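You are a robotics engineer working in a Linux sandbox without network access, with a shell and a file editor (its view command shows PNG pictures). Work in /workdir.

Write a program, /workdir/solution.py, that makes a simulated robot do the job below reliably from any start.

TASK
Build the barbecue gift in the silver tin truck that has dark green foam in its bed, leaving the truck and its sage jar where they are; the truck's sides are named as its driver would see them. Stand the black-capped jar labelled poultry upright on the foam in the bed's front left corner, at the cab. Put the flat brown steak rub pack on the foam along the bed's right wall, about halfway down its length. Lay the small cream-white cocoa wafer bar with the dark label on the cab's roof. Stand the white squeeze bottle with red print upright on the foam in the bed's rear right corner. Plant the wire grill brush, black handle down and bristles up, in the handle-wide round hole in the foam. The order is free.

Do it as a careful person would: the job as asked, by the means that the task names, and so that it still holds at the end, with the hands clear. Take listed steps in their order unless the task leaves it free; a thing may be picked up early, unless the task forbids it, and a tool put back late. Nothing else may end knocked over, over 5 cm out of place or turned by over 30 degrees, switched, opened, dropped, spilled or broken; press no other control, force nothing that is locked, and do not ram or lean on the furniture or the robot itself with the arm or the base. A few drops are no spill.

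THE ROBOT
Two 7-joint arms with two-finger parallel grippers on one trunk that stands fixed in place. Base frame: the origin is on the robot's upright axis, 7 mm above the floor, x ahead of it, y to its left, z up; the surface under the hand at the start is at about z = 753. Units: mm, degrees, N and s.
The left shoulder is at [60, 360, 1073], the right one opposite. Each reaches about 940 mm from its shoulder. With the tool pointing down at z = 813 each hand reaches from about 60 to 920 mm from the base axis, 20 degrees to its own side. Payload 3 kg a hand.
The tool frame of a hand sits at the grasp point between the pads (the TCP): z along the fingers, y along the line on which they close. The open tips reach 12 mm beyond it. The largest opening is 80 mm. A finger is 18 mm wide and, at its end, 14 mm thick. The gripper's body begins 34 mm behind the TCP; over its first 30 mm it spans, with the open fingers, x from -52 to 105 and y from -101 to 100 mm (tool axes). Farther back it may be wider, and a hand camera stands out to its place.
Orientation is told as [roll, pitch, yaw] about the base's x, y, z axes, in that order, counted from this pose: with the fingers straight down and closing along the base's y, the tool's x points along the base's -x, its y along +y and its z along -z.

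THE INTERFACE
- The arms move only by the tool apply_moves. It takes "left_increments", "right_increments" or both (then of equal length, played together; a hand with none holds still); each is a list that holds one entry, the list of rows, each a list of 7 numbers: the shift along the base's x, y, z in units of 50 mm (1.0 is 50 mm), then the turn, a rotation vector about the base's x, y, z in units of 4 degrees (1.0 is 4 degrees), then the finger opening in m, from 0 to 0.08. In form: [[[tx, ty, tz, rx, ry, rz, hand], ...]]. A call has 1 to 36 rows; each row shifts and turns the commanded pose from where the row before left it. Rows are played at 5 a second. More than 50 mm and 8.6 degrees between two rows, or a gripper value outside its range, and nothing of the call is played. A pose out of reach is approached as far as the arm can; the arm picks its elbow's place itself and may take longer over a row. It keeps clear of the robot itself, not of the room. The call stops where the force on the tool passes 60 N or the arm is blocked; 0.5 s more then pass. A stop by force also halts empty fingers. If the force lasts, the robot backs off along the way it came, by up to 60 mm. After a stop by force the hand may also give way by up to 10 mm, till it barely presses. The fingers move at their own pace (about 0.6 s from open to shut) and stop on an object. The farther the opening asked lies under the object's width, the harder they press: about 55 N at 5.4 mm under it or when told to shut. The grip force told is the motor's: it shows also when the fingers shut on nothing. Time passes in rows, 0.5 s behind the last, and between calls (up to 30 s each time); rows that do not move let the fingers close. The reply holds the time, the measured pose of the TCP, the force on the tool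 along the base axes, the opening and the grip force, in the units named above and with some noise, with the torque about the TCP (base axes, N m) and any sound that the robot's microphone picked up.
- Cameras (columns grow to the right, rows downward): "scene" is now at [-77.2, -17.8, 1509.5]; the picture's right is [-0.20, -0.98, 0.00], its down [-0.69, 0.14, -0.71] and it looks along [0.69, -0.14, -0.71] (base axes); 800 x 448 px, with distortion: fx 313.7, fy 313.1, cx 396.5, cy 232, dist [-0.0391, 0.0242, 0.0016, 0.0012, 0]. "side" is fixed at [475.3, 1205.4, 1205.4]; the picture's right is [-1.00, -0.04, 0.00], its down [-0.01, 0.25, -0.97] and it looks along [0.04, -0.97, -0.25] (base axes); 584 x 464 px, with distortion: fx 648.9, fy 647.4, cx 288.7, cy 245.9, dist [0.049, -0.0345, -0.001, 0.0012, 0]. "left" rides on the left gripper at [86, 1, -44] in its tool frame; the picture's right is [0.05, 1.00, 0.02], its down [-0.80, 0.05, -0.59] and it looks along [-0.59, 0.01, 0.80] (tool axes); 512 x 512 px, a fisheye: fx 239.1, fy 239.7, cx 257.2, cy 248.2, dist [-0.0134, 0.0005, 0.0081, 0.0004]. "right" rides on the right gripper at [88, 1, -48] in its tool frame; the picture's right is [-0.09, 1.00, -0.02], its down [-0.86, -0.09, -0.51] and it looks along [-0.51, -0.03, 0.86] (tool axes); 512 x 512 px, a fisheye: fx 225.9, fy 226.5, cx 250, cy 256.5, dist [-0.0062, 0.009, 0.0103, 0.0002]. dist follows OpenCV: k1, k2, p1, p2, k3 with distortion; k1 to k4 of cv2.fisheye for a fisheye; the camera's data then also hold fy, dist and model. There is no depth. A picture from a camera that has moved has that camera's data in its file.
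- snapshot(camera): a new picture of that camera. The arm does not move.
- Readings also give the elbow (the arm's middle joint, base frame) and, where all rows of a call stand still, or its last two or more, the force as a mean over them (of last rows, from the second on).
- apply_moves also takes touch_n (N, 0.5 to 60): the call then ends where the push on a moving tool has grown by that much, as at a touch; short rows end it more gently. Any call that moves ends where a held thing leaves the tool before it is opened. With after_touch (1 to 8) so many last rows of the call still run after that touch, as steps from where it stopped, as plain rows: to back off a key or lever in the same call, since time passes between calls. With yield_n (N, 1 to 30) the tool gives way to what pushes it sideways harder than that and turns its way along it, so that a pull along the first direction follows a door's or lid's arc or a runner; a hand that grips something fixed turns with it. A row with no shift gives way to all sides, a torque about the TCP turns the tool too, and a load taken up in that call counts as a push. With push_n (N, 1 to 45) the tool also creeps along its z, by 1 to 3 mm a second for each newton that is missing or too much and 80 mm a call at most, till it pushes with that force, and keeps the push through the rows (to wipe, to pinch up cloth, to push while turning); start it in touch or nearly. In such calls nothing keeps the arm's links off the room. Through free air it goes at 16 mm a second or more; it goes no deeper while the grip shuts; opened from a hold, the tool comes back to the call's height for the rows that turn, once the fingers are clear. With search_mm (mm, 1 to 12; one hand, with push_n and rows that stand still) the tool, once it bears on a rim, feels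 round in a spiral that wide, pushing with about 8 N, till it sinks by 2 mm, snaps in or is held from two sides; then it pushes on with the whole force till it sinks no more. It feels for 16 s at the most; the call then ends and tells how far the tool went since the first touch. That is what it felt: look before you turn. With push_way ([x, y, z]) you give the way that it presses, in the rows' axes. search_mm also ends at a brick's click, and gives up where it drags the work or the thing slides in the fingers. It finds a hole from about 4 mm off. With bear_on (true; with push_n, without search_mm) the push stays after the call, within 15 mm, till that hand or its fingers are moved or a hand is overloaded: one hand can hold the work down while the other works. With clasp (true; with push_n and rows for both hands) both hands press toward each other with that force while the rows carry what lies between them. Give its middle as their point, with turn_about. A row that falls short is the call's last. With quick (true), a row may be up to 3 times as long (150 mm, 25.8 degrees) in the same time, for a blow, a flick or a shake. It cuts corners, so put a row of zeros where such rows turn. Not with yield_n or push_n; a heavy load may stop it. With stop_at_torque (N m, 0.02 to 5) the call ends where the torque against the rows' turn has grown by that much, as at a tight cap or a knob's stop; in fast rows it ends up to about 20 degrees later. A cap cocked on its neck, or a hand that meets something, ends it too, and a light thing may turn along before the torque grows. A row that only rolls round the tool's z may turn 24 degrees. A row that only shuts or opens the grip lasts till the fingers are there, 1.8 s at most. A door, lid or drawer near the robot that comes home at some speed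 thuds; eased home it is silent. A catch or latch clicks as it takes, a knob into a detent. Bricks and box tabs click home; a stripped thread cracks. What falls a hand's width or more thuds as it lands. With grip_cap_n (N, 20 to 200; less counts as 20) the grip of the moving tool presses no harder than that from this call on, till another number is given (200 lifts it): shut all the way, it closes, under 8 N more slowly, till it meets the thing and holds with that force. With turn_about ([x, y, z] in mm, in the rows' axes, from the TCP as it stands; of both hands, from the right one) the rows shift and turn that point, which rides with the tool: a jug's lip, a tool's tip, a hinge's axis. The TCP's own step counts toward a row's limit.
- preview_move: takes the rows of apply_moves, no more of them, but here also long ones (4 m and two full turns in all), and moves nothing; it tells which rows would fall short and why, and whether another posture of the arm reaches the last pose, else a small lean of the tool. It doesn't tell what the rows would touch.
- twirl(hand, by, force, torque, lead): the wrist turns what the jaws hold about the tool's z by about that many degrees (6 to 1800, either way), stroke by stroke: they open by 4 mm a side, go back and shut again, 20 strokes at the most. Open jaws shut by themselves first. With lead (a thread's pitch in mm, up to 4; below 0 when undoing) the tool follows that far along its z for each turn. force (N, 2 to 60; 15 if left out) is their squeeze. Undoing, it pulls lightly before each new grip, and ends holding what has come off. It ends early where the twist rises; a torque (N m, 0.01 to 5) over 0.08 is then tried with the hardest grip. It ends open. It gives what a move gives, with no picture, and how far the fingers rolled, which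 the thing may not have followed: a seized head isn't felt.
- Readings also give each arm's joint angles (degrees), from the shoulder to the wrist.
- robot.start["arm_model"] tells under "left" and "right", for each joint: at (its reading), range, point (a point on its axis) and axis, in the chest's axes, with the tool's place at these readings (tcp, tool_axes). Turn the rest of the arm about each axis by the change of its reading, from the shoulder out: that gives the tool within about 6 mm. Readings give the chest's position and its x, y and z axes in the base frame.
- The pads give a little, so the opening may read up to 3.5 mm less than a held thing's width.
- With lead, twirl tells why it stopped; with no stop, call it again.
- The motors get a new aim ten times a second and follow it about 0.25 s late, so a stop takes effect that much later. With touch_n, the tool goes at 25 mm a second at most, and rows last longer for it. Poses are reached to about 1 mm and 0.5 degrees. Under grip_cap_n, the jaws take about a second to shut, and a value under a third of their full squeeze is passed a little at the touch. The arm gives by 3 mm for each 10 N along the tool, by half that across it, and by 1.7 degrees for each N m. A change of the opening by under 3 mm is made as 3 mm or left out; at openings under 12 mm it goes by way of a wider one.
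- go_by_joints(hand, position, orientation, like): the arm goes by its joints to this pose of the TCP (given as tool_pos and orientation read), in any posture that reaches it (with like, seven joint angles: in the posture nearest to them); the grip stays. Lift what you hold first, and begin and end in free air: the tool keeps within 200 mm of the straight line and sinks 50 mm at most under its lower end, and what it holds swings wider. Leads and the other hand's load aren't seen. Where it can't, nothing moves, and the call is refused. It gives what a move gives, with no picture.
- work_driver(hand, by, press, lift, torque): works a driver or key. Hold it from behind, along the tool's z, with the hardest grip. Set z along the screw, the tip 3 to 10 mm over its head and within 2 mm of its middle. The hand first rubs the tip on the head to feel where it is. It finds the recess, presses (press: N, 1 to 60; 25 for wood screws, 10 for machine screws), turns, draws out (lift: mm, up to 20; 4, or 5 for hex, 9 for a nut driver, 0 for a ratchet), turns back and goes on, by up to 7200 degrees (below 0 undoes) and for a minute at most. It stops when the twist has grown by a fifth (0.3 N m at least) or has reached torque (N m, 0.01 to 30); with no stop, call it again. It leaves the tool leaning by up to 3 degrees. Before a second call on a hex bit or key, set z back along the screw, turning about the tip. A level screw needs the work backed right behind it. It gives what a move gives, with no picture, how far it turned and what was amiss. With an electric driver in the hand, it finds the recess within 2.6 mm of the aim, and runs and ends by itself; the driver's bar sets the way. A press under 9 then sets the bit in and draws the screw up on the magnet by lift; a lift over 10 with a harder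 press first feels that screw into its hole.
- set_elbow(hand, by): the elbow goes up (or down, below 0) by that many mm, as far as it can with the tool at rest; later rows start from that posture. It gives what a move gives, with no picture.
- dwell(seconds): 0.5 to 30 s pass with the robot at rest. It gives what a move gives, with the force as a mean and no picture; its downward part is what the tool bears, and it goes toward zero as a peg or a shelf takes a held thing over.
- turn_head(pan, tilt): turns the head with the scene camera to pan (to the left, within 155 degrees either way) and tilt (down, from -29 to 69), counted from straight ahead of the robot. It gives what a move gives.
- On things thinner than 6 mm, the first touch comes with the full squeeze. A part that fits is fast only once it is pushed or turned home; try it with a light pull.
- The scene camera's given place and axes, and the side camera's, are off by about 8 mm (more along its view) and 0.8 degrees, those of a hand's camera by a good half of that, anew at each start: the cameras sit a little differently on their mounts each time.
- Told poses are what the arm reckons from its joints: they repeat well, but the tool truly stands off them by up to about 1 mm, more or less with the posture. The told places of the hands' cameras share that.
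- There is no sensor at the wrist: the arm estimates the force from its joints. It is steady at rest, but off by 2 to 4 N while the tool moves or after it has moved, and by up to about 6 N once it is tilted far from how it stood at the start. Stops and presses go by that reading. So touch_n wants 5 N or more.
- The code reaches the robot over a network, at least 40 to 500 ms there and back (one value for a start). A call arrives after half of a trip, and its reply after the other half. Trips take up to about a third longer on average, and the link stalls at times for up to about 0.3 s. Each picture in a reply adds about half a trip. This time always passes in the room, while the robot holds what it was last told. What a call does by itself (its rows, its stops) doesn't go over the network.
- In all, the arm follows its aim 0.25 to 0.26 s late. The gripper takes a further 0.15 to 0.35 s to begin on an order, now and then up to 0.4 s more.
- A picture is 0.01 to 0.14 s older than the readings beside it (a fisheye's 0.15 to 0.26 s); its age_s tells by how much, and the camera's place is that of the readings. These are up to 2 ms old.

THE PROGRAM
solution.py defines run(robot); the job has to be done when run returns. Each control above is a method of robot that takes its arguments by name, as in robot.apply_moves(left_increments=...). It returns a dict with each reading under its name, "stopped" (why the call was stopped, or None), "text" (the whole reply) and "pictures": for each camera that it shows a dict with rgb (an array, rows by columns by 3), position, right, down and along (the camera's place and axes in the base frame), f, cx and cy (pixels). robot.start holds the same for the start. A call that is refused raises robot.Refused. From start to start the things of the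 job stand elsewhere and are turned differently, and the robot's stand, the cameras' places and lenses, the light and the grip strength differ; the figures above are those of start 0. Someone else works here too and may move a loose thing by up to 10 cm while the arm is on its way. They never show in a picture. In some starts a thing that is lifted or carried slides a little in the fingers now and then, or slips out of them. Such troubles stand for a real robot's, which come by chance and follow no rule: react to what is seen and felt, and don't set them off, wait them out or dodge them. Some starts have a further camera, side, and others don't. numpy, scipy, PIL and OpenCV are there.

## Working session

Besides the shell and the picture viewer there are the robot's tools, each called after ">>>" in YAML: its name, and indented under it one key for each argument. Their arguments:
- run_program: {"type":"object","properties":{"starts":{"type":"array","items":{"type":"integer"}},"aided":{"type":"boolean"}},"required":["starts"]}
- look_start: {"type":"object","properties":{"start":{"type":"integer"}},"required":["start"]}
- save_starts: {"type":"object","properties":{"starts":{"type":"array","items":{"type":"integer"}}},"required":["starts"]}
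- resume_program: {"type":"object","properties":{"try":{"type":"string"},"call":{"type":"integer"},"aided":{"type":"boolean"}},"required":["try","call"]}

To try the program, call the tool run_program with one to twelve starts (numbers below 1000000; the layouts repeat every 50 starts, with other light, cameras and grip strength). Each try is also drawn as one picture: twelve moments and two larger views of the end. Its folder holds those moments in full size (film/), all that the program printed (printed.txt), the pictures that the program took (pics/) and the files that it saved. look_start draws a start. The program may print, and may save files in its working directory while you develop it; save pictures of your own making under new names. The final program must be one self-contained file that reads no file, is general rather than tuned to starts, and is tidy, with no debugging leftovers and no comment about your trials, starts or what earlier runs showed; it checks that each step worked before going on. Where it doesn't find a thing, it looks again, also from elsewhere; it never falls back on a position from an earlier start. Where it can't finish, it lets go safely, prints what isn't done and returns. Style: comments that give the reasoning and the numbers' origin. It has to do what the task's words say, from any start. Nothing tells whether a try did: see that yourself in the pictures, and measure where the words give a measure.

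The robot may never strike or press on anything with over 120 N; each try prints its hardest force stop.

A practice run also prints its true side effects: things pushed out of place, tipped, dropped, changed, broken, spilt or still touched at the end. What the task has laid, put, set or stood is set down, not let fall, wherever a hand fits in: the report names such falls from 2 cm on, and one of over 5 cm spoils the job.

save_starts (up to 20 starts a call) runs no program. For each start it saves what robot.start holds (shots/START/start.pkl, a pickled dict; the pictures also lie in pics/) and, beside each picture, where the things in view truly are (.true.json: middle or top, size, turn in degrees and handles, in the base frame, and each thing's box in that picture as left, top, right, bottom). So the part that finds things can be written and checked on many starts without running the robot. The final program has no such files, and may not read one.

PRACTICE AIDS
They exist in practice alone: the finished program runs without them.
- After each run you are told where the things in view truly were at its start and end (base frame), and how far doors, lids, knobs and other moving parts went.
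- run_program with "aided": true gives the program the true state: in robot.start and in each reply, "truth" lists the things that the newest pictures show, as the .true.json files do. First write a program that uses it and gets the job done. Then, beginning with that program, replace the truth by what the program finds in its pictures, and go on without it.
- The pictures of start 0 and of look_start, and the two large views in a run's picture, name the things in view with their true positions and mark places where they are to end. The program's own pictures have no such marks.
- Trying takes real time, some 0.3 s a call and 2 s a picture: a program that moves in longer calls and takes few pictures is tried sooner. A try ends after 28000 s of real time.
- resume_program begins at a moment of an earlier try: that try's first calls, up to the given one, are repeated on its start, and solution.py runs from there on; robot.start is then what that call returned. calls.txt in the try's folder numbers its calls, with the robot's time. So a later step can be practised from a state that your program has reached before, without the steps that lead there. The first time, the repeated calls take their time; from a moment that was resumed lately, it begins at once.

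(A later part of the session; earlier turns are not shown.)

```bash
cd /workdir && cat src/c_sight.py
```

```text
from b_things import *
# ----------------------------------------------------------------------------------------------
# Finding things
# ----------------------------------------------------------------------------------------------

def edges_near(view, thing, where, reach, screens, light_outside):
    """Pairs points of the thing's outline with the strongest edge within `reach` pixels of each.

    Gives the points (in the thing's frame), the outline's normals, the edges' pixels and weights.
    """
    dots = thing.edges(apply(inverse(where), view.eye))
    points = apply(where, dots[:, 0])
    pixels = view.project(points)
    shown = sample(view.open_sight, pixels[None])[0] > 0.99
    for screen in screens:
        shown &= ~screen.hides(view.eye, points)
    along = view.project(apply(where, dots[:, 0] + dots[:, 1])) - pixels
    scale = np.linalg.norm(along, axis=1)       # pixels to a mm of outline
    along = unit(along)
    normal = np.c_[along[:, 1], -along[:, 0]]
    steps = np.arange(-reach - 1, reach + 1.1, 0.5)
    across = pixels[:, None] + steps[:, None] * normal[:, None]
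    profile = np.mean([sample(view.shades, across + k * along[:, None]) for k in (-1.5, 0, 1.5)], 0)
    slope = np.gradient(profile, 0.5, axis=1)
    strength = ndimage.gaussian_filter1d(np.sqrt((slope ** 2).mean(2)), 1.0, axis=1)
    if light_outside:
        strength *= np.where(slope.sum(2) > 0, 1, 0.2)
    before, here, after = strength[:, :-2], strength[:, 1:-1], strength[:, 2:]
    peaks = here * (here >= before) * (here > after) * (sample(view.open_sight, across)[:, 1:-1] > 0.99)
    best = np.arange(len(dots)), np.argmax(np.sqrt(peaks) * np.exp(-0.7 * (steps[1:-1] / reach) ** 2), 1)
    bend = np.minimum(before[best] - 2 * here[best] + after[best], -1e-9)
    offset = steps[1:-1][best[1]] + np.clip(0.25 * (before[best] - after[best]) / bend, -0.25, 0.25)
    # The grain's slopes stay under about 0.004; one of 0.015 is an edge beyond doubt.
    sure = np.clip((peaks[best] - 0.004) / 0.011, 0, 1)
    columns = dots[:, 0], normal, pixels + offset[:, None] * normal, sure, np.minimum(scale, 1.5)
    return [column[shown] for column in columns]


def fit(thing, where, views, spread, screens=(), pivot=None, reaches=(7, 5, 3, 2, 2), on_table=True):
    """Moves a pose till the thing's outline lies on the pictures' edges.

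    `spread` is how far it may shift along and turn about the axes of `pivot` (by default the
    base's, at the thing's middle). Gives the pose and the share of the outline that has an edge.
    """
    pivot = pose(place=apply(where, thing.middle)) if pivot is None else pivot
    spread, start, change = np.array(spread, float), inverse(pivot) @ where, np.zeros(6)
    for reach in reaches:
        found = [edges_near(view, thing, where, reach, screens, on_table and thing.is_dark) for view in views]
        sure, length = (np.concatenate([columns[k] for columns in found]) for k in (3, 4))
        if length.sum() < 12:
            return where, 0.0

        def misses(x):
            trial = pivot @ nudge(x * spread) @ start
            return np.concatenate([((view.project(apply(trial, points)) - edges) * normals).sum(1)
                                   for view, (points, normals, edges, _, _) in zip(views, found)])

        miss = misses(change)
        effect = np.array([misses(change + 0.01 * step) - miss for step in np.eye(6)]).T / 0.01
        for _ in range(6):
            weight = sure * length / (1 + (3 * miss / reach) ** 2) ** 2
            step = -np.linalg.solve((effect.T * weight) @ effect + np.eye(6), (effect.T * weight) @ miss + change)
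            change, miss = change + step, miss + effect @ step
        where = pivot @ nudge(change * spread) @ start
    return where, float((np.sqrt(sure) * length * (np.abs(miss) < 1.3)).sum() / length.sum())


def likeness(thing, where, views, screens=()):
    """How far the pictures show the thing's colour inside its outline and another just outside."""
    if not thing.marks:
        return 1.0
    kind, marks = next(iter(thing.marks.items()))
    sums = np.zeros((2, 2))
    for view in views:
        eye = apply(inverse(where), view.eye)
        dots = thing.outline(eye)
        outside = dots[:, 0] + 5 * unit(np.cross(dots[:, 1], dots[:, 0] - eye))
        for row, points in zip(sums, (apply(where, marks), apply(where, outside))):
            pixels = view.project(points)[None]
            shown = sample(view.open_sight, pixels)[0] / (eye @ eye)        # near pictures count most
            for screen in screens:
                shown *= ~screen.hides(view.eye, points)
            row += (shown * sample(view.kinds[kind], pixels)[0]).sum(), shown.sum()
    inside, outside = sums[:, 0] / (sums[:, 1] + 1e-9)
    return float(inside * (1 - outside) ** 2)


def roughness(thing, where, views):
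    """How much the brightness flickers all along one of the thing's rough lines."""
    if not thing.rough or where[2, 2] > 0.9:
        return 1.0
    points = apply(where, [np.linspace(start, end, 48) for start, end in thing.rough])
    flicker, count = 0, 1e-9
    for view in views:
        pixels = view.project(points)
        grey = sample(view.shades, pixels).mean(2)
        shown = ndimage.minimum_filter1d(sample(view.open_sight, pixels), 9) / ((points - view.eye) ** 2).sum(2)
        flicker += np.minimum(np.abs(grey - ndimage.gaussian_filter1d(grey, 3)), 0.03) * shown
        count += shown
    return np.percentile(ndimage.uniform_filter1d(flicker / count, 5), 20, axis=1).max()


def judge(thing, guess, views, screens):
    """Fits a guess along the table. Gives its merit, from 0 to 1, and the pose."""
    is_truck = isinstance(thing, Truck)     # it tells the table's height, and its ends swing far
    spread = 10, 10, 10 * (is_truck and len(views) > 3), 0, 0, 10 * thing.has_heading(guess)
    where, edged = fit(thing, guess, views, spread, screens, reaches=(12, 9) * is_truck + (7, 5, 3, 2, 2))
    inner = apply(where, np.vstack([thing.middle, *thing.marks.values()]))
    if any(other.contains(inner) for other in screens if not (other.placed or thing.placed)):
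        return 0.0, where                   # two things can't be in one place
    return edged * np.sqrt(likeness(thing, where, views, screens)), where


def fit_in_hand(thing, hold, view):
    """How a thing sits in the fingers. It can only slide along the pads and turn between them.

    Gives the share of its outline that has an edge, and its pose in the tool's frame.
    """
    trials = []
    for tilt, drop in itertools.product(range(-16, 17, 2), (-9, -4.5, 0, 4.5)):
        guess = view.tool @ pose(turn("y", tilt)) @ hold @ pose(place=drop * UP)
        where, edged = fit(thing, guess, [view], (2, 0.5, 2, 0.5, 2, 0.5), pivot=view.tool, reaches=(9, 5, 3, 2),
                           on_table=False)
        trials.append((edged - 0.004 * abs(tilt) - 0.004 * abs(drop), inverse(view.tool) @ where))
    return max(trials, key=merit_of)


class Survey:
    """What several pictures agree on, level by level over the table."""
    PITCH = 4.0

    def __init__(self, views, table, middle=(580, 30), half=(520, 720)):
        self.views, self.table = views, table
        axes = [np.arange(m - h, m + h, self.PITCH) for m, h in zip(middle, half)]
        self.grid = np.stack(np.meshgrid(*axes, [table], indexing="ij"), -1)[:, :, 0]
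        self.levels = {}

    def level(self, height):
        """For each kind of surface, the share of the pictures that show it at each point."""
        height = self.PITCH * round(height / self.PITCH)
        if height not in self.levels:
            count, sums = 0, {}
            for view in self.views:
                pixels = view.project(self.grid + height * UP)
                count = count + sample(view.open_sight, pixels)
                for kind, mask in view.kinds.items():
                    sums[kind] = sums.get(kind, 0) + sample(mask, pixels)
            self.levels[height] = {kind: total / (count + 0.5) for kind, total in sums.items()}
        return self.levels[height]

    def score_marks(self, thing, attitude):
        """How well the thing's marks fit at each point of the grid."""
        def shares(kind, points):
            return [np.roll(self.level(z)[kind], (round(-x / self.PITCH), round(-y / self.PITCH)), (0, 1))
                    for x, y, z in apply(attitude, points) if z > 0]

        main, *others = (np.mean(shares(kind, points), 0) for kind, points in thing.marks.items())
        around = thing.around
        if attitude[2, 2] < 0.9:        # a point just over a lying thing has it behind in every picture
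            around = around[np.abs((around - thing.middle) @ attitude[2, :3]) < 10]
        # Something larger of the same colour shows it at one of the points around, at least.
        score = np.maximum(0, main - 0.7 * np.max(shares(next(iter(thing.marks)), around), 0))
        return score * np.prod(others, 0) * np.mean(shares("table", around), 0)

    def score_flanks(self, thing, attitude):
        """For a cylinder of the table's own colour: how much of its two flanks shows as an edge."""
        body = thing.solids[0]
        axis = apply(attitude, lattice([0], [0], np.linspace(body.zs[0] + 12, body.zs[1] - 8, 6)))
        inside = self.level(axis[3, 2])
        likely = np.maximum(inside["table"], inside["tin"]) - inside["dark"] > 0.35
        centres = self.grid[likely][:, None] + axis
        hits, count = 0, 0
        for view in self.views:
            across = body.radius * unit(np.cross(centres[:, :1] - view.eye, attitude[:3, 2]))
            for flank in (centres + across, centres - across):
                pixels = view.project(flank)
                run = pixels[:, -1] - pixels[:, 0]
                way = np.round(np.arctan2(run[:, 0], -run[:, 1]) * 8 / np.pi).astype(int) % 8
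                columns, rows = np.moveaxis(np.clip(np.round(pixels).astype(int), 0, min(view.rgb.shape[:2]) - 1), 2, 0)
                weight = view.open_sight[rows, columns] * np.minimum(1, np.linalg.norm(run, axis=1) / 50)[:, None]
                hits = hits + (view.edge_ways[way[:, None], rows, columns] * weight).sum(1)
                count = count + weight.sum(1)
        score = np.zeros(likely.shape, np.float32)
        score[likely] = hits / (count + 8)
        return score

    def guesses(self, thing, rest, count, allowed):
        """The likeliest poses of a thing that rests in a given way, at least 30 mm apart."""
        rest = shifted(rest, apply(rest, thing.middle) * [-1, -1, 0])
        yaws = np.arange(0, 360, 5) if thing.has_heading(rest) else [0]
        attitudes = [pose(turn("z", yaw)) @ rest for yaw in yaws]
        scores = np.array([(self.score_marks if thing.marks else self.score_flanks)(thing, a) for a in attitudes])
        scores = ndimage.uniform_filter(scores, (3, 1, 1), mode="wrap")
        best = cv2.GaussianBlur(scores.max(0), (0, 0), 0.6) * allowed
        for _ in range(count):
            at = np.unravel_index(best.argmax(), best.shape)
            if best[at] > 0:
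                yield shifted(attitudes[scores[:, at[0], at[1]].argmax()], self.grid[at])
            best[np.linalg.norm(self.grid - self.grid[at], axis=-1) < 30] = 0

    def sightings(self, thing, screens, rests, reach=np.inf, count=4):
        """Pairs of merit and pose for all within `reach` of the middle that looks like the thing."""
        def judged(guess, yaw=0):
            return judge(thing, turned(guess, apply(guess, thing.middle), yaw), self.views, screens)

        allowed = np.linalg.norm(self.grid - self.grid.mean((0, 1)), axis=-1) < reach
        guesses = [guess for rest in rests for guess in self.guesses(thing, rest, count, allowed)]
        found = []
        for best in sorted(map(judged, guesses), key=merit_of, reverse=True):
            if best[0] < 0.6 * thing.least_merit or any(
                    np.linalg.norm(apply(best[1] - other, thing.middle)) < 40 for _, other in found):
                continue
            if thing.has_heading(best[1]):      # the marks tell a turn only roughly ...
                best = max([best] + [judged(best[1], yaw) for yaw in (-20, -8, 8, 20)], key=merit_of)
                best = max(best, judged(best[1], 180),      # ... and may mistake one end for the other
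                           key=lambda way: way[0] ** 4 * roughness(thing, way[1], self.views))
            found.append(best)
        return sorted((entry for entry in found if entry[0] > thing.least_merit), key=merit_of, reverse=True)


def merit_of(sighting):
    return sighting[0]


class Clutter:
    """The other things on the table, which are colourful: the space that is so in most pictures."""
    CELL = 2 * Survey.PITCH

    def __init__(self, survey, things):
        heights = np.arange(0, 130, self.CELL)
        cells = survey.grid[::2, ::2, None] + heights[:, None] * UP
        full = np.dstack([survey.level(z)["gaudy"][::2, ::2] > 0.66 for z in heights])
        full = np.logical_and.accumulate(full, axis=2)          # nothing floats
        bare = cv2.medianBlur(survey.level(0)["table"], 5)[::2, ::2] > 0.45
        for thing in things:
            full &= thing.distance(cells) > 14
        self.ground = cells[:, :, 0]
        self.elbow_room = ndimage.distance_transform_edt(np.pad(bare, 1), self.CELL)[1:-1, 1:-1]
        self.gaps = ndimage.distance_transform_edt(~np.pad(full, ((0, 0), (0, 0), (0, 22))), self.CELL)

    def distance(self, points):
        return ndimage.map_coordinates(self.gaps, self.cells_at(points), order=1, mode="nearest")

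    def room_at(self, points):
        """How far the bare table reaches round the spot under each point."""
        return ndimage.map_coordinates(self.elbow_room, self.cells_at(points)[:2], order=1)

    def cells_at(self, points):
        return np.moveaxis((points - self.ground[0, 0]) / self.CELL, -1, 0)


def unrolled(jar, view, bearings, heights):
    """The brightness of the jar's side, laid flat, and how squarely each spot of it is seen."""
    angle, height = np.meshgrid(np.radians(bearings), heights)
    outward = np.dstack([np.cos(angle), np.sin(angle), 0 * angle])
    points = jar.pose[:3, 3] + 21.2 * outward + height[..., None] * UP
    pixels = view.project(points)
    facing = (unit(view.eye - points) * outward).sum(2) * sample(view.open_sight, pixels)
    return sample(view.rgb / view.white, pixels, cv2.INTER_CUBIC).mean(2), facing


def label_bearing(jar, views):
    """Where the white label, 115 degrees of the dark jar's round, most likely faces."""
    bearings = np.arange(0, 360, 3)
    light, count = 0.4 * 0.01, 0.01     # a side that no picture shows counts as middling grey
    for view in views:
        grey, facing = unrolled(jar, view, bearings, np.arange(22, 62, 4))
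        weight = np.maximum(0, facing - 0.25) * (300 / np.linalg.norm(view.eye - jar.place)) ** 2
        light, count = light + (np.minimum(grey, 0.6) * weight).mean(0), count + weight.mean(0)
    return bearings[ndimage.uniform_filter1d(light / count, 115 // 3, mode="wrap").argmax()]


def reads_poultry(jar, view):
    return 1.0 * (jar.place[1] > 0)
```

```bash
cd /workdir && cat src/f_job.py
```

```text
from e_plan import *
# ----------------------------------------------------------------------------------------------
# The job
# ----------------------------------------------------------------------------------------------

TABLE = 760         # about the height that the task gives; the truck's fit tells it exactly
OVERHEAD = 280      # the hands' height over the table while they look for things

HANDY = (480, 60)   # a place on the table where both arms work with ease
EASY = 14           # a move that costs less keeps every joint well inside its range

# Hand poses (x, y, heading, tilt) from which the cameras see all the table in reach, each part of
# it from several sides.
ROUND_OF_LOOKS = {"right": [(500, -130, 110, 10), (680, -330, -20, 0), (510, -480, -90, 10)],
                  "left": [(700, 200, 170, 5), (660, -20, 90, 25), (420, 60, 20, 30), (500, 480, 10, 25)]}
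OUT_OF_THE_WAY = {"right": (480, -740, -100, 10), "left": ROUND_OF_LOOKS["left"][-1]}

# Where to try a thing that stands on its seat's rim: 19 spots of a honeycomb, the middle first.
PECKS = sorted((np.array([i + j / 2, 0.87 * j, 0]) for i in range(-2, 3) for j in range(-2, 3) if abs(i + j) < 3),
               key=np.linalg.norm)


class Job:
    def __init__(self, robot):
        self.robot = robot
        readings = dict(robot.start)
        self.left, self.right = self.arms = [Arm(robot, side, readings) for side in ("left", "right")]
        self.truck = Truck()
        # The low things first: the tall ones would be in the hand's way.
        self.gifts = [Bar(), Pack(), Jar(), Bottle(), Brush()]
        self.planner = Planner(self.arms, [self.truck, *self.gifts], TABLE)
        self.views = [arm.view(robot.start) for arm in self.arms]

    # --- Getting about -------------------------------------------------------------------------

    def go(self, arm, tool, like=None):
        """Brings the hand to a pose through free air; tells whether there was a way."""
        knots = self.planner.route(arm, tool, like)
        for knot in knots or []:
            arm.swing(knot)
        return knots is not None

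    def must_go(self, arm, tool, like=None):
        if not self.go(arm, tool, like):
            raise Setback("no clear way for the arm")

    def overhead(self, x, y, towards, tilt):
        return pose(leaning(towards, tilt), (x, y, self.planner.table + OVERHEAD))

    def park(self, arm):
        tool = self.overhead(*OUT_OF_THE_WAY[arm.side])
        if apart(arm.tool, tool)[0] > 25:
            self.must_go(arm, tool)

    def make_way(self, arm):
        self.park(self.right if arm is self.left else self.left)

    def nearest_arm(self, place):
        """The left one does what it can reach with ease, since it is the nearer to the truck."""
        return self.left if np.linalg.norm((place - self.left.chain.shoulder)[:2]) < 760 or place[1] > -100 \
            else self.right

    # --- Looking -------------------------------------------------------------------------------

    def look_at(self, arm, place, headings, count, height):
        """Pictures of a place from the first `count` headings that the arm can get to."""
        views = []
        for towards in headings:
            # With this tilt the camera is 70 mm short of the place, which shows ahead of the fingers.
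            tool = pose(leaning(towards, 38), (*place[:2], self.planner.table + height))
            if len(views) < count and self.go(arm, shifted(tool, turn("z", towards) @ [-110, 0, 0])):
                views.append(arm.look())
        return views

    def look_round(self):
        views = []
        for arm in (self.right, self.left):
            self.make_way(arm)
            views += [arm.look() for spot in ROUND_OF_LOOKS[arm.side] if self.go(arm, self.overhead(*spot))]
        return views

    def look_into_truck(self, count):
        self.make_way(self.left)
        headings = heading(self.truck.pose[:3, 0]) + np.array([-130, -70, -20, -100, -160, -45])
        is_low = self.planner.clutter is not None and not any(g.placed for g in self.gifts[3:])
        return self.look_at(self.left, self.truck.place, headings, count, 200 if is_low else OVERHEAD - 15)

    def sightings(self, thing, survey, rests, **limits):
        return survey.sightings(thing, self.planner.known(thing), rests, **limits)

    def survey(self):
        """Calibrates the cameras and finds the truck, the table's height and all that is on it."""
        planner = self.planner
        self.views += self.look_round()
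        calibrate(self.views)
        found = self.sightings(self.truck, Survey(self.views, planner.table), self.truck.rests)
        if not found:
            raise Setback("no truck in sight")
        self.truck.pose = found[0][1]
        self.views += self.look_into_truck(3)
        calibrate(self.views)
        self.truck.pose = fit(self.truck, self.truck.pose, self.views, (5, 5, 5, 0, 0, 3))[0]
        planner.table = self.truck.pose[2, 3]
        survey = Survey(self.views, planner.table)
        jars = []
        for thing in self.gifts[::-1]:      # the tall things first: they hide the others
            found = self.sightings(thing, survey, thing.rests[:1], count=7)
            if isinstance(thing, Jar):
                jars = [Jar(where) for _, where in found]
                planner.things += jars
            elif found:
                thing.pose = found[0][1]
        planner.clutter = Clutter(survey, planner.known())

    def choose_jar(self, thing):
        """Reads the labels of the black-capped jars, the nearest first, till one says Poultry."""
        jars = [jar for jar in self.planner.known(thing) if isinstance(jar, Jar)]
        for jar in sorted(jars, key=lambda jar: np.linalg.norm(jar.place - self.left.tool[:3, 3])):
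            if self.read_label(jar) > 0.5:
                self.planner.things.remove(jar)
                thing.pose = jar.pose
                return
        raise Setback("no jar reads Poultry")

    def read_label(self, jar):
        arm = self.nearest_arm(jar.place)
        self.make_way(arm)
        views, best = [], 0.0
        while len(views) < 3:
            bearing = label_bearing(jar, self.views + views)
            # With the fingers down before the jar, the camera looks at its label from between them.
            tools = (pose(leaning(bearing + aside, 0), jar.pose[:3, 3] + turn("z", bearing + aside) @ [out, 0, up])
                     for out, up in ((50, 95), (35, 125), (40, 175)) for aside in (0, 20, -20))
            if not any(self.planner.hand_gap(tool[None], arm.opening)[0] > 12 and self.go(arm, tool) for tool in tools):
                break
            views.append(arm.look())
            self.follow(jar, views[-1])
            best = max(best, reads_poultry(jar, views[-1]))
            seen_from = (views[-1].eye - jar.place) * [1, 1, 0]
            if angle_between(seen_from, turn("z", label_bearing(jar, self.views + views))[:, 0]) < 25:
                break
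        return best

    def follow(self, thing, view):
        """Refines a thing's pose by a near picture, and makes sure that no one has moved it."""
        screens = self.planner.known(thing)
        merit, where = judge(thing, thing.pose, [view], screens)
        for offset in np.vstack([circle(9, 0, 8), circle(20, 0, 14)]):
            rival = judge(thing, shifted(thing.pose, offset), [view], screens)
            if rival[0] > merit + 0.06:
                merit, where = rival
        if merit > 0.8 * thing.least_merit and np.linalg.norm(apply(where, thing.middle) - thing.place) < 8:
            thing.pose = where
        elif thing.false_alarms < 2:        # else this side just shows it badly
            thing.astray = True
            raise Setback(f"the {thing.name} isn't where it was")

    def search(self, thing):
        """Looks for a thing round its last place, then all over the table."""
        found = [] if thing.pose is None else self.search_near(thing, thing.place)
        if not found:
            far = self.sightings(thing, Survey(self.look_round(), self.planner.table), thing.rests, count=7)
            found = far and (self.search_near(thing, apply(far[0][1], thing.middle)) or far)
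        if not found:
            raise Setback(f"the {thing.name} is nowhere to be seen")
        unmoved = thing.pose is not None and np.linalg.norm(apply(found[0][1], thing.middle) - thing.place) < 5
        thing.false_alarms = thing.false_alarms + 1 if unmoved else 0
        thing.pose, thing.astray, thing.placed = found[0][1], False, False

    def search_near(self, thing, place):
        arm = self.nearest_arm(place)
        self.make_way(arm)
        headings = heading(place - arm.chain.shoulder) + np.array([-80, 0, 80, -40, 40, 130, -130])
        views = self.look_at(arm, place, headings, 3, OVERHEAD - 15)
        survey = Survey(views, self.planner.table, place, (520, 520))
        return views and self.sightings(thing, survey, thing.rests, reach=260)

    def track_truck(self, views, held=None):
        """The truck rolls at a light touch, so its pose is taken anew for each thing that goes in."""
        where, edged = fit(self.truck, self.truck.pose, views, (8, 8, 0, 0, 0, 3), self.planner.known(self.truck),
                           reaches=(9, 7, 5, 3, 2, 2))
        if edged < 0.6:
            return False
        for thing in self.gifts:
            if thing.placed:
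                thing.pose = where @ inverse(self.truck.pose) @ thing.pose
        self.truck.pose = where
        return True

    # --- Handling ------------------------------------------------------------------------------

    def plan(self, thing):
        """The next move: into the truck if one grip does it, else one on the table that makes it possible."""
        planner, goal = self.planner, self.truck.pose @ thing.goal
        self.make_way(self.left)
        direct = self.if_reachable(planner.transfer(self.left, thing, thing.pose, goal))
        if direct.cost < EASY:
            return direct
        self.park(self.left)
        handy, limit = np.array([*HANDY, planner.table]), min(direct.cost - 3, 2 * EASY)
        for move in self.table_moves(thing, planner.stages(thing, handy, thing.rests), limit):
            if planner.transfer(self.left, thing, move.give.where, goal).cost < limit:
                return move
        if direct.take:
            return direct
        for other in sorted(set(planner.known(thing)) & set(self.gifts), key=lambda g: g.distance(thing.place)):
            if not other.placed and other.distance(thing.place) < 160:      # it may be in the hand's way
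                stages = (stage for stage in planner.stages(other, handy, other.rests)
                          if np.linalg.norm(apply(stage, other.skin()) - thing.place, axis=1).min() > 170)
                for move in self.table_moves(other, stages, limit):
                    return move
        raise Setback("no grip reaches it")

    def if_reachable(self, move):
        if move.take and self.planner.route(move.arm, move.take.clear, move.take.posture) is None:
            return move._replace(cost=np.inf, take=None)
        return move

    def table_moves(self, thing, stages, limit):
        for stage in stages:
            moves = [self.planner.transfer(arm, thing, thing.pose, stage) for arm in self.arms]
            yield from (move for move in sorted(moves, key=merit_of)
                        if move.cost < limit and self.if_reachable(move).take)

    def pick_up(self, arm, thing, take):
        arm.fingers(thing.gape)
        planned = thing.pose
        if self.go(arm, shifted(take.clear, 100 * UP), take.posture):
            self.follow(thing, arm.look())
        self.must_go(arm, take.clear, take.posture)
        self.follow(thing, arm.look())
        change = thing.pose @ inverse(planned)
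        tool = change @ take.tool
        arm.slide(change @ take.clear)
        thing.astray = True
        if arm.feel(tool) and apart(arm.tool, tool)[0] > 4:
            raise Setback("the fingers met something")
        arm.fingers(0, grip_cap_n=thing.squeeze)
        if not arm.grips(thing):
            raise Setback("the fingers missed it")
        hold = inverse(arm.tool) @ change @ take.where
        hold[1, 3] = 0      # the fingers have pushed it to their middle
        arm.held, arm.hold = thing, hold
        arm.slide(shifted(arm.tool, 45 * UP), pace=10)

    def check_hold(self, arm):
        """Measures how the thing sits in the fingers now."""
        view = arm.look()
        edged, hold = fit_in_hand(arm.held, arm.hold, view)
        if edged > 0.4:
            arm.hold = hold
        return view

    def lower(self, arm, tool, recess):
        """Brings the held thing down till it is felt to stand."""
        hover = shifted(tool, (recess + 6) * UP)
        if arm.feel(hover) and arm.feel(hover):
            raise Setback("it met something on the way down")
        arm.look()
        for peck in PECKS[:7] if recess else PECKS[:1]:
            arm.settle(shifted(hover, 1.9 * peck))
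            touched = arm.feel(shifted(arm.tool, -(recess + 14) * UP), force=6, pace=1.5)
            if touched and arm.tool[2, 3] - tool[2, 3] < 4 + recess / 8:
                return
            arm.slide(shifted(arm.tool, (hover - arm.tool)[2, 3] * UP))
        raise Setback("it didn't come to stand")

    def put_down(self, arm, give):
        planner, thing = self.planner, arm.held
        in_truck = planner.in_truck(give.where)
        # The thing's foot shows best against the bare table, so the hold is measured over the last of that.
        near = give.where[:3, 3] + 60 * unit((arm.tool - give.tool)[:3, 3])
        lookouts = (shifted(give.above, [*(spot - give.where[:3, 3])[:2], in_truck * -(ROOF + 20 - 60)])
                    for spot in planner.free_spots(thing, near, 30, 30))
        if any(planner.load_gap(arm, tool[None])[0] > 20 and self.go(arm, tool, give.posture) for tool in lookouts):
            self.check_hold(arm)
        gives = planner.gives(arm, thing, give.where, inverse(arm.hold))
        if not gives:
            raise Setback("as it sits in the fingers, the hand doesn't fit in")
        give = min(gives, key=lambda station: station.cost + np.abs(station.posture - arm.posture).sum() / 100)
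        self.must_go(arm, give.above, give.posture)
        arm.look()
        self.lower(arm, give.tool, thing.recess * in_truck)
        thing.pose, thing.placed, thing.astray = give.where, in_truck, False
        arm.fingers(thing.width + thing.play)
        arm.slide(shifted(arm.tool, (give.clear - give.tool)[:3, 3]), pace=10)
        arm.look()

    def deliver(self, thing):
        if thing.pose is None:
            (self.choose_jar if isinstance(thing, Jar) else self.search)(thing)
        for _ in range(4):
            move = self.plan(thing)
            self.pick_up(move.arm, move.thing, move.take)
            self.put_down(move.arm, move.give)
            if thing.placed:
                self.track_truck(self.look_into_truck(2))
                return

    def recover(self):
        """After a setback: empties the hands, draws them back and finds what has gone astray."""
        planner = self.planner
        for arm in self.arms:
            thing = arm.held
            if thing and arm.grips(thing):
                raise RuntimeError("still held")
            if thing:
                thing.pose = arm.tool @ arm.hold
                thing.pose[2, 3] -= apply(thing.pose, thing.skin())[:, 2].min() - planner.table
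                arm.fingers(thing.gape)
            if arm.tool[2, 3] < planner.table + TALLEST and any(thing.astray for thing in self.gifts):
                arm.fingers(80)
                arm.slide(shifted(arm.tool, -50 * arm.tool[:3, 2]))
        for thing in self.gifts:
            if thing.astray:
                self.search(thing)

    def run(self):
        self.survey()
        for thing in self.gifts:
            for _ in range(5):
                try:
                    if not thing.placed:
                        self.recover()
                        self.deliver(thing)
                except Setback as setback:
                    print(f"{thing.name}: {setback}")
            thing.astray = False
        self.park(self.left)


def run(robot):
    Job(robot).run()
```

```bash
cd /workdir && cat src/d_arm.py src/e_plan.py
```

```text
from c_sight import *
# ----------------------------------------------------------------------------------------------
# Kinematics
# ----------------------------------------------------------------------------------------------

class Chain:
    """One arm's joints, from robot.start["arm_model"]. Works on many postures at once."""

    def __init__(self, start, side):
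        model = start["arm_model"][side]
        chest = pose(np.array(start["chest axes"]).T, start["chest position"])
        self.home = np.array(model["at"])
        self.low, self.high = np.array(model["range"]).T
        self.points = apply(chest, model["point"])
        self.axes = unit(np.array(model["axis"]) @ chest[:3, :3].T)
        self.tool = chest @ pose(np.array(model["tool_axes"]).T, model["tcp"])
        self.shoulder = self.points[1]
        self.sign = np.sign(self.axes[0, 2])        # the two arms count as mirror images

    def forward(self, postures):
        """The tool's pose, and a point and the direction of each joint's axis."""
        count = len(postures)
        frame = np.tile(np.eye(4), (count, 1, 1))
        points, axes = np.empty((count, 7, 3)), np.empty((count, 7, 3))
        for k, (point, axis) in enumerate(zip(self.points, self.axes)):
            points[:, k] = frame[:, :3, :3] @ point + frame[:, :3, 3]
            axes[:, k] = frame[:, :3, :3] @ axis
            angle = np.radians(postures[:, k] - self.home[k])[:, None, None]
            cross = np.cross(np.eye(3), axis)
            step = np.tile(np.eye(4), (count, 1, 1))
            step[:, :3, :3] += np.sin(angle) * cross + (1 - np.cos(angle)) * (cross @ cross)
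            step[:, :3, 3] = point - step[:, :3, :3] @ point
            frame = frame @ step
        return frame @ self.tool, points, axes

    def solve(self, goals, seeds, rounds=60, margin=4.0):
        """Damped least squares from each seed. Gives the postures and which of them arrived."""
        postures = np.array(seeds, float)
        for _ in range(rounds):
            tool, points, axes = self.forward(postures)
            # 200 mm, the hand's length, weighs as much as one radian.
            shift = (goals[..., :3, 3] - tool[:, :3, 3]) / 200
            twist = Rotation.from_matrix(goals[..., :3, :3] @ tool[:, :3, :3].transpose(0, 2, 1))
            error = np.hstack([shift, twist.as_rotvec()])
            size = np.linalg.norm(error, axis=1)
            if size.max() < 1e-3:
                break
            error *= np.minimum(1, 0.5 / (size + 1e-9))[:, None]
            effect = np.concatenate([np.cross(axes, tool[:, None, :3, 3] - points) / 200, axes], 2)
            for _ in range(2):      # the second pass leaves out the joints that are at a limit
                normal = effect.transpose(0, 2, 1) @ effect + 0.003 * np.eye(6)
                step = np.degrees((effect @ np.linalg.solve(normal, error[..., None]))[..., 0])
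                free = (postures + step > self.low + margin) & (postures + step < self.high - margin)
                effect = effect * free[..., None]
            postures = np.clip(postures + step, self.low + margin, self.high - margin)
        return postures, size < 4e-3

    def seeds(self, goal):
        """Postures to search from: the elbow up or to either side, the wrist every way round."""
        bearing = self.sign * heading(goal[:3, 3] - self.shoulder)
        seeds = np.array([[bearing + swing, 35, -swing, 115, wrist, 25, -45]
                          for swing in (-45, 0, 45) for wrist in (-130, -65, 0, 65, 130)], float)
        rest = self.forward(seeds)[0][:, :3, :3].transpose(0, 2, 1) @ goal[:3, :3]
        roll = np.degrees(np.arctan2(rest[:, 1, 0] - rest[:, 0, 1], rest[:, 0, 0] + rest[:, 1, 1]))
        seeds[:, 6] = np.clip(-45 + self.sign * roll, self.low[6] + 5, self.high[6] - 5)
        return seeds

    def strain(self, postures):
        """A cost that grows near a joint's limit, with a straight arm and with a sunken elbow."""
        slack = np.minimum(postures - self.low, self.high - postures)
        slack[:, 3] = np.minimum(slack[:, 3] + 10, postures[:, 3] - 30)     # straight at 27 degrees
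        hinge = self.forward(postures)[2][:, 3]
        return (np.maximum(0, 1 - slack / 30) ** 2).sum(1) * 8 + 1.5 * hinge[:, 2] ** 2

    def balls(self, postures):
        """Spheres round the upper arm, the forearm and the wrist, whose motor stands out sideways."""
        _, points, axes = self.forward(postures)
        shoulder, elbow, wrist = points[:, 1], points[:, 3], points[:, 5]
        centres = [shoulder + k * (elbow - shoulder) for k in (0.6, 1.0)]
        centres += [elbow + k * (wrist - elbow) for k in (0.25, 0.5, 0.75, 1.0)]
        centres += [wrist - 70 * axes[:, 5], wrist - 70 * axes[:, 5] + 0.25 * (elbow - wrist)]
        return np.stack(centres, 1), np.array([90, 110, 90, 80, 70, 60, 62, 55])


def hand_balls(opening):
    """Points and spheres on the hand, in the tool's frame.

    The fingers and the body's span are as specified; the body's taper, the box on its back and
    the camera on its stalk are measured in a picture of the hand.
    """
    gap = opening / 2
    balls = [(x, side * (gap + out), z, 0) for side in (-1, 1) for x in (-9, 9)
             for out, z in ((0, 12), (14, 12), (14, -8), (26, -24))]
    outline = [(0, -34)] + [(side * x, z) for side in (-1, 1)
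                            for x, z in ((17, -35), (20, -47), (22, -63), (24, -85), (25, -108))]
    balls += [(x, y, z, 0) for x, z in outline for y in np.linspace(-101, 101, 15)]
    balls += [(0, y, z, 0) for y in (-101, 101) for z in (-55, -80, -105)]
    balls += [(x, y, z, 0) for x in (-52, -35) for y in (-18, 0, 18) for z in (-45, -64, -83)]
    balls += [(92, 0, -66, 25), (65, 0, -82, 10), (42, 0, -92, 10), (0, 60, -130, 35), (0, -75, -122, 25)]
    balls += [(0, 0, z, 50) for z in (-140, -175, -210, -245)]
    balls = np.array(balls, float)
    return balls[:, :3], balls[:, 3]


def carried(tools, points):
    """Points of the tool's frame at each of several tool poses."""
    return points @ tools[:, :3, :3].transpose(0, 2, 1) + tools[:, None, :3, 3]


# ----------------------------------------------------------------------------------------------
# Driving an arm
# ----------------------------------------------------------------------------------------------

class Setback(Exception):
    """A step did not work out; the caller looks again and tries anew."""


def rows_between(start, goal, pace):
    """A straight move as rows of a shift and a rotation vector: `pace` mm and 5 degrees at most."""
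    shift = goal[:3, 3] - start[:3, 3]
    twist = Rotation.from_matrix(goal[:3, :3] @ start[:3, :3].T).as_rotvec(degrees=True)
    count = int(max(np.linalg.norm(shift) / pace, np.linalg.norm(twist) / 5)) + 1
    return [np.r_[shift, twist] / count] * count


class Arm:
    def __init__(self, robot, side, readings):
        self.robot, self.side, self.readings = robot, side, readings
        self.chain = Chain(robot.start, side)
        self.mount = Mount()
        self.asked_opening = 80.0
        self.held = None        # the thing in the fingers ...
        self.hold = None        # ... and its pose in the tool's frame

    def reading(self, name):
        return np.array(self.readings[f"{self.side}_{name}"], float)

    @property
    def tool(self):
        return pose(turn("xyz", self.reading("orientation")) @ TOOL_DOWN, self.reading("tool_pos"))

    @property
    def posture(self):
        return self.reading("joint angles")

    @property
    def opening(self):
        return float(self.reading("opening"))

    def grips(self, thing):
        """The pads give by up to 3.5 mm, and a hollow thing by as much again."""
        return -8 < self.opening - thing.width < 4 and self.reading("grasp_force") > 8

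    def call(self, control, **arguments):
        reply = getattr(self.robot, control)(**arguments)
        self.readings.update(reply)
        if self.held and not self.grips(self.held):
            raise Setback("it slipped out of the fingers")
        return reply["stopped"]

    def play(self, rows, **options):
        """Plays rows in mm and degrees; tells why they were stopped, if they were."""
        rows = [[*map(float, row / np.array([50, 50, 50, 4, 4, 4])), self.asked_opening / 1000] for row in rows]
        for k in range(0, len(rows), 36):
            stopped = self.call("apply_moves", **{self.side + "_increments": [rows[k:k + 36]]}, **options)
            if stopped:
                return stopped
        return None

    def feel(self, goal, force=10, pace=5):
        """A slow straight move that ends at a touch; tells whether there was one."""
        return bool(self.play(rows_between(self.tool, goal, pace), touch_n=force))

    def slide(self, goal, pace=12):
        """A straight move through free air."""
        stopped = self.play(rows_between(self.tool, goal, pace))
        if stopped:
            raise Setback(stopped)

    def settle(self, goal):
        """A move ends about 1 mm off its aim; further ones take that out."""
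        for _ in range(4):
            self.slide(goal, 4)
            if np.linalg.norm((self.tool - goal)[:2, 3]) < 0.35:
                return

    def swing(self, posture):
        """A move by the joints; where the robot refuses it, rows trace the same way of the tool."""
        tools = self.chain.forward(np.linspace(self.posture, posture, 9))[0]
        angles = Rotation.from_matrix(tools[-1, :3, :3] @ TOOL_DOWN).as_euler("xyz", degrees=True)
        try:
            stopped = self.call("go_by_joints", hand=self.side, position=tools[-1, :3, 3].tolist(),
                                orientation=angles.tolist(), like=posture.tolist())
        except self.robot.Refused:
            stopped = self.play([row for a, b in zip(tools, tools[1:]) for row in rows_between(a, b, 25)])
        if stopped:
            raise Setback(stopped)

    def fingers(self, opening, **options):
        self.held, self.asked_opening = None, float(opening)
        self.play(np.zeros((3, 6)), **options)

    def view(self, reply):
        return View(reply["pictures"][self.side], self.tool, self.opening, self.mount)

    def look(self):
        self.call("dwell", seconds=0.5)     # a fisheye's picture is up to 0.26 s older than its pose
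        return self.view(self.robot.snapshot(camera=self.side))
from d_arm import *
# ----------------------------------------------------------------------------------------------
# Planning
# ----------------------------------------------------------------------------------------------

TALLEST = 220       # the bottle
# The most that each joint turns in one move: little enough for go_by_joints to stay on a straight line.
STRIDE = np.array([45, 35, 45, 45, 60, 50, 100])


def lamp_gap(points):
    """The distance to the corner of the room behind the right shoulder, where a ring lamp stands.

    The ring leans towards the table. The arms stay before a plane of that slant, and away from the
    pole, with some 150 mm to spare for how the robot stands.
    """
    ring = (points - [-190, -390, 1405]) @ [0.44, 0.58, -0.68]
    return np.minimum(ring, Box((-900, 130), (-1500, -720), (0, 2500)).distance(points))


class Station:
    """A tool pose at which a thing is taken or let go, with the ways in and out."""

    def __init__(self, where, tool, clear, above):
        self.where = where      # the thing's pose, spun to suit the grip
        self.tool = tool
        self.clear = clear      # where the empty hand comes from or goes to
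        self.above = above      # where the loaded hand comes from or goes to
        self.cost = 0.0
        self.posture = None     # at `above`


Move = collections.namedtuple("Move", "cost arm thing take give")


class Planner:
    """Knows what stands where, and finds grips, postures and paths that keep clear of it."""

    def __init__(self, arms, things, table):
        self.arms, self.things, self.table = arms, things, table
        self.clutter = None

    def known(self, *but):
        return [thing for thing in self.things if thing.pose is not None and thing not in but]

    def in_truck(self, where):
        return self.things[0].distance(where[:3, 3]) < 10

    def gaps(self, points, without=None):
        """The distance from points to the nearest thing other than `without`."""
        if self.clutter is None:        # nothing is known yet
            return points[..., 2] - self.table - TALLEST
        return np.min([obstacle.distance(points) for obstacle in [self.clutter, *self.known(without)]], 0)

    def hand_gap(self, tools, opening, without=None):
        points, radii = hand_balls(opening)
        points = carried(tools, points)
        over_table = points[..., 2] - self.table
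        over_table[:, :16] += 20        # only the fingers may come down to the table
        return (np.minimum(self.gaps(points, without), over_table) - radii).min(1)

    def arm_gap(self, arm, postures):
        """How far the arm's links keep from the things, the room and the rest of the robot."""
        centres, radii = arm.chain.balls(postures)
        gaps = self.gaps(centres, arm.held), centres[..., 2] - self.table, lamp_gap(centres)
        gap = (np.min(gaps, 0) - radii).min(1)
        # The hand as three spheres, against the other arm and both arms' columns.
        hand, hand_radii = np.array([[30, 0, -60], [0, 0, -120], [0, 0, -220]]), [95, 100, 70]
        centres = np.hstack([centres[:, 4:], carried(arm.chain.forward(postures)[0], hand)])
        radii = np.r_[radii[4:], hand_radii]
        for other in self.arms:
            column = Cylinder(60, (0, other.chain.shoulder[2] + 40), other.chain.shoulder[:2])
            gap = np.minimum(gap, (column.distance(centres) - radii).min(1))
            if other is not arm:
                theirs, sizes = other.chain.balls(other.posture[None])
                theirs, sizes = np.vstack([theirs[0], apply(other.tool, hand)]), np.r_[sizes, hand_radii]
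                between = np.linalg.norm(centres[:, :, None] - theirs, axis=-1) - sizes
                gap = np.minimum(gap, (between.min(2) - radii).min(1))
        return gap

    def load_gap(self, arm, tools):
        """How far the hand and what it holds keep from the table and the other things."""
        gap = self.hand_gap(tools, arm.opening, arm.held)
        if arm.held:
            points = carried(tools, apply(arm.hold, arm.held.skin()))
            gap = np.minimum(gap, np.minimum(self.gaps(points, arm.held), points[..., 2] - self.table).min(1))
        return gap

    def whole_gap(self, arm, postures):
        # The links' spheres have 20 mm of room in them already.
        return np.minimum(self.arm_gap(arm, postures) + 20, self.load_gap(arm, arm.chain.forward(postures)[0]))

    def postures_at(self, arm, tool, like=None):
        """The clear postures for a tool pose, the easiest to get to first; or only the one near `like`."""
        seeds = np.vstack([arm.posture, arm.chain.seeds(tool)]) if like is None else [like]
        postures, arrived = arm.chain.solve(tool, seeds)
        postures = postures[arrived & (self.whole_gap(arm, postures) > 0) & (self.arm_gap(arm, postures) > 5)]
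        return postures[np.argsort(arm.chain.strain(postures) + np.abs(postures - arm.posture).sum(1) / 150)]

    def paths(self, arm, start, target):
        """Ways between two postures: the joints' straight line, then raised and bent ones, then detours.

        A load goes round what is in its way rather than over it, so that it would not fall far.
        """
        yield [start, target]
        shares = np.linspace(0, 1, max(5, int((np.abs(target - start) / STRIDE).max()) + 3))
        line = start + shares[:, None] * (target - start)
        tools = arm.chain.forward(line)[0]
        first, last = tools[[0, -1], :3, 3]
        aside = unit(np.cross(last - first, UP))
        bends = [(0, 0.5), *itertools.product((-60, 60, -120, 120, -190, 190, -270, 270), (0.25, 0.5, 0.75))]
        shapes = itertools.product((0, 25, 50, 85, 130, 190, 260, 330), bends if arm.held else bends[:1])
        for rise, (bend, peak) in sorted(shapes, key=lambda shape: shape[0] + abs(shape[1][0]) / 5):
            places = first + shares[:, None] * (last - first)
            places += np.interp(shares, [0, peak, 1], [0, bend, 0])[:, None] * aside
            level = min(min(first[2], last[2]) + rise, self.table + TALLEST + 180)
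            places[:, 2] = np.maximum(places[:, 2], level)
            tools[:, :3, 3] = places
            if self.load_gap(arm, tools[1:-1]).min() > 10:
                line = arm.chain.solve(tools, start + shares[:, None] * (target - start), 30)[0]
                yield [start, *line, target]
        swerves = np.random.default_rng(0).normal(size=(80, 7)) * np.linspace(0.15, 0.6, 80)[:, None] * STRIDE
        for via in np.clip((line[0] + line[-1]) / 2 + swerves, arm.chain.low + 8, arm.chain.high - 8):
            yield [start, line[0], via, line[-1], target]

    def path(self, arm, target):
        """Postures that lead clear of everything to the target, or None."""
        ends = self.whole_gap(arm, np.array([arm.posture, target]))
        for corners in self.paths(arm, arm.posture, target):
            knots = corners[:1]
            for corner in corners[1:]:
                strides = (np.abs(corner - knots[-1]) / STRIDE).max()
                if strides > 0.005:
                    knots += list(np.linspace(knots[-1], corner, int(strides) + 2)[1:])
            fine = np.vstack([np.linspace(a, b, 16) for a, b in zip(knots, knots[1:])] + [target])
            places = arm.chain.forward(fine)[0][:, :3, 3]
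            # 30 mm of room on the way; near an end that has less, most of what that end has.
            need = np.min([np.full(len(fine), 30.0)] + [
                min(gap, 0.75 * gap) - 1 + 0.1 * np.linalg.norm(places - place, axis=1)
                for gap, place in zip(ends, places[[0, -1]])], 0)
            if all((self.whole_gap(arm, fine[::step]) >= need[::step]).all() for step in (6, 1)):
                return knots[1:]
        return None

    def route(self, arm, tool, like=None):
        """Postures that lead the hand to a pose, or None."""
        paths = (self.path(arm, posture) for posture in self.postures_at(arm, tool, like)[:5])
        return next((knots for knots in paths if knots is not None), None)

    def stations(self, arm, thing, where, grip, opening, rise):
        """The ways for this arm to hold the thing at the pose `where` with this grip, the best first."""
        found = []
        for spin in thing.spins():
            tool = where @ spin @ grip
            if tool[2, 2] > 0.1:
                continue
            exits = []
            for way in (-tool[:3, 2], unit(0.5 * where[:3, 2] - tool[:3, 2])):
                steps = [shifted(tool, k * rise * UP) for k in (0.15, 0.3, 0.6, 1)]
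                steps += [shifted(tool, k * way) for k in (0, 8, 20, 40, 60)]
                exits.append((self.hand_gap(np.array(steps), opening, thing).min() - len(exits), steps[-1]))
            gap, clear = max(exits, key=merit_of)
            if gap > 0.8:
                found.append((tool, clear, shifted(tool, rise * UP), where @ spin, 3 * max(0, 1 - gap / 18) ** 2))
        if not found:
            return []
        seeds = [arm.chain.seeds(entry[0]) for entry in found]
        owner = np.repeat(np.arange(len(found)), len(seeds[0]))
        postures = np.vstack(seeds)
        cost = np.array([entry[4] for entry in found], float)[owner]
        for k in range(3):
            goals = np.array([entry[k] for entry in found])[owner]
            postures, good = arm.chain.solve(goals, postures, margin=6 if k else 10)
            good &= (self.arm_gap(arm, postures) > 12) & (postures[:, 3] > 34)
            cost += arm.chain.strain(postures) / 3
            owner, postures, cost = owner[good], postures[good], cost[good]
            if not len(owner):
                return []
        stations = []
        for k in np.argsort(cost)[:60]:
            stations.append(Station(found[owner[k]][3], *found[owner[k]][:3]))
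            stations[-1].cost, stations[-1].posture = cost[k], postures[k]
        return stations

    def takes(self, arm, thing, source, grip):
        return self.stations(arm, thing, source, grip, thing.gape, 45)

    def gives(self, arm, thing, goal, grip):
        """Into the truck, a thing comes with its foot 20 mm over the cab's roof."""
        rise = max(30, self.table + ROOF + 20 - goal[2, 3]) if self.in_truck(goal) else 45
        return self.stations(arm, thing, goal, grip, thing.width + thing.play, rise)

    def transfer(self, arm, thing, source, goal):
        """The best move by which the arm brings the thing from one pose to another; its cost may be infinite."""
        best = Move(np.inf, arm, thing, None, None)
        for rank, grip in enumerate(thing.grips):
            takes = self.takes(arm, thing, source, grip) if best.cost > 0.4 * rank + 1 else []
            for take, give in itertools.product(takes, self.gives(arm, thing, goal, grip) if takes else []):
                cost = 0.4 * rank + take.cost + 1.5 * give.cost + np.abs(take.posture - give.posture).sum() / 300
                if cost < best.cost:
                    best = Move(cost, arm, thing, take, give)
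        return best

    def free_spots(self, thing, near, count, pitch):
        """Places on the bare table, away from the other things, the nearest first."""
        spots = self.clutter.ground[self.clutter.elbow_room > 40]
        spots = spots[np.min([other.distance(spots + 20 * UP) for other in self.known(thing)], 0) > 60]
        for _ in range(count):
            if len(spots):
                spot = spots[np.linalg.norm(spots - near, axis=1).argmin()]
                yield spot
                spots = spots[np.linalg.norm(spots - spot, axis=1) > pitch]

    def stages(self, thing, near, rests):
        """Poses in which the thing can be left on the table for a while."""
        for rest in rests:
            rest = shifted(rest, apply(rest, thing.middle) * [-1, -1, 0])
            for spot in self.free_spots(thing, near, 16, 70):
                for yaw in (180, 90, -90, 0) if thing.has_heading(rest) else [0]:
                    stage = pose(turn("z", heading(spot - self.arms[0].chain.shoulder) + yaw), spot) @ rest
                    points = apply(stage, thing.skin())
                    if self.gaps(points, thing).min() > 25 and np.median(self.clutter.room_at(points)) > 30:
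                        yield stage
```

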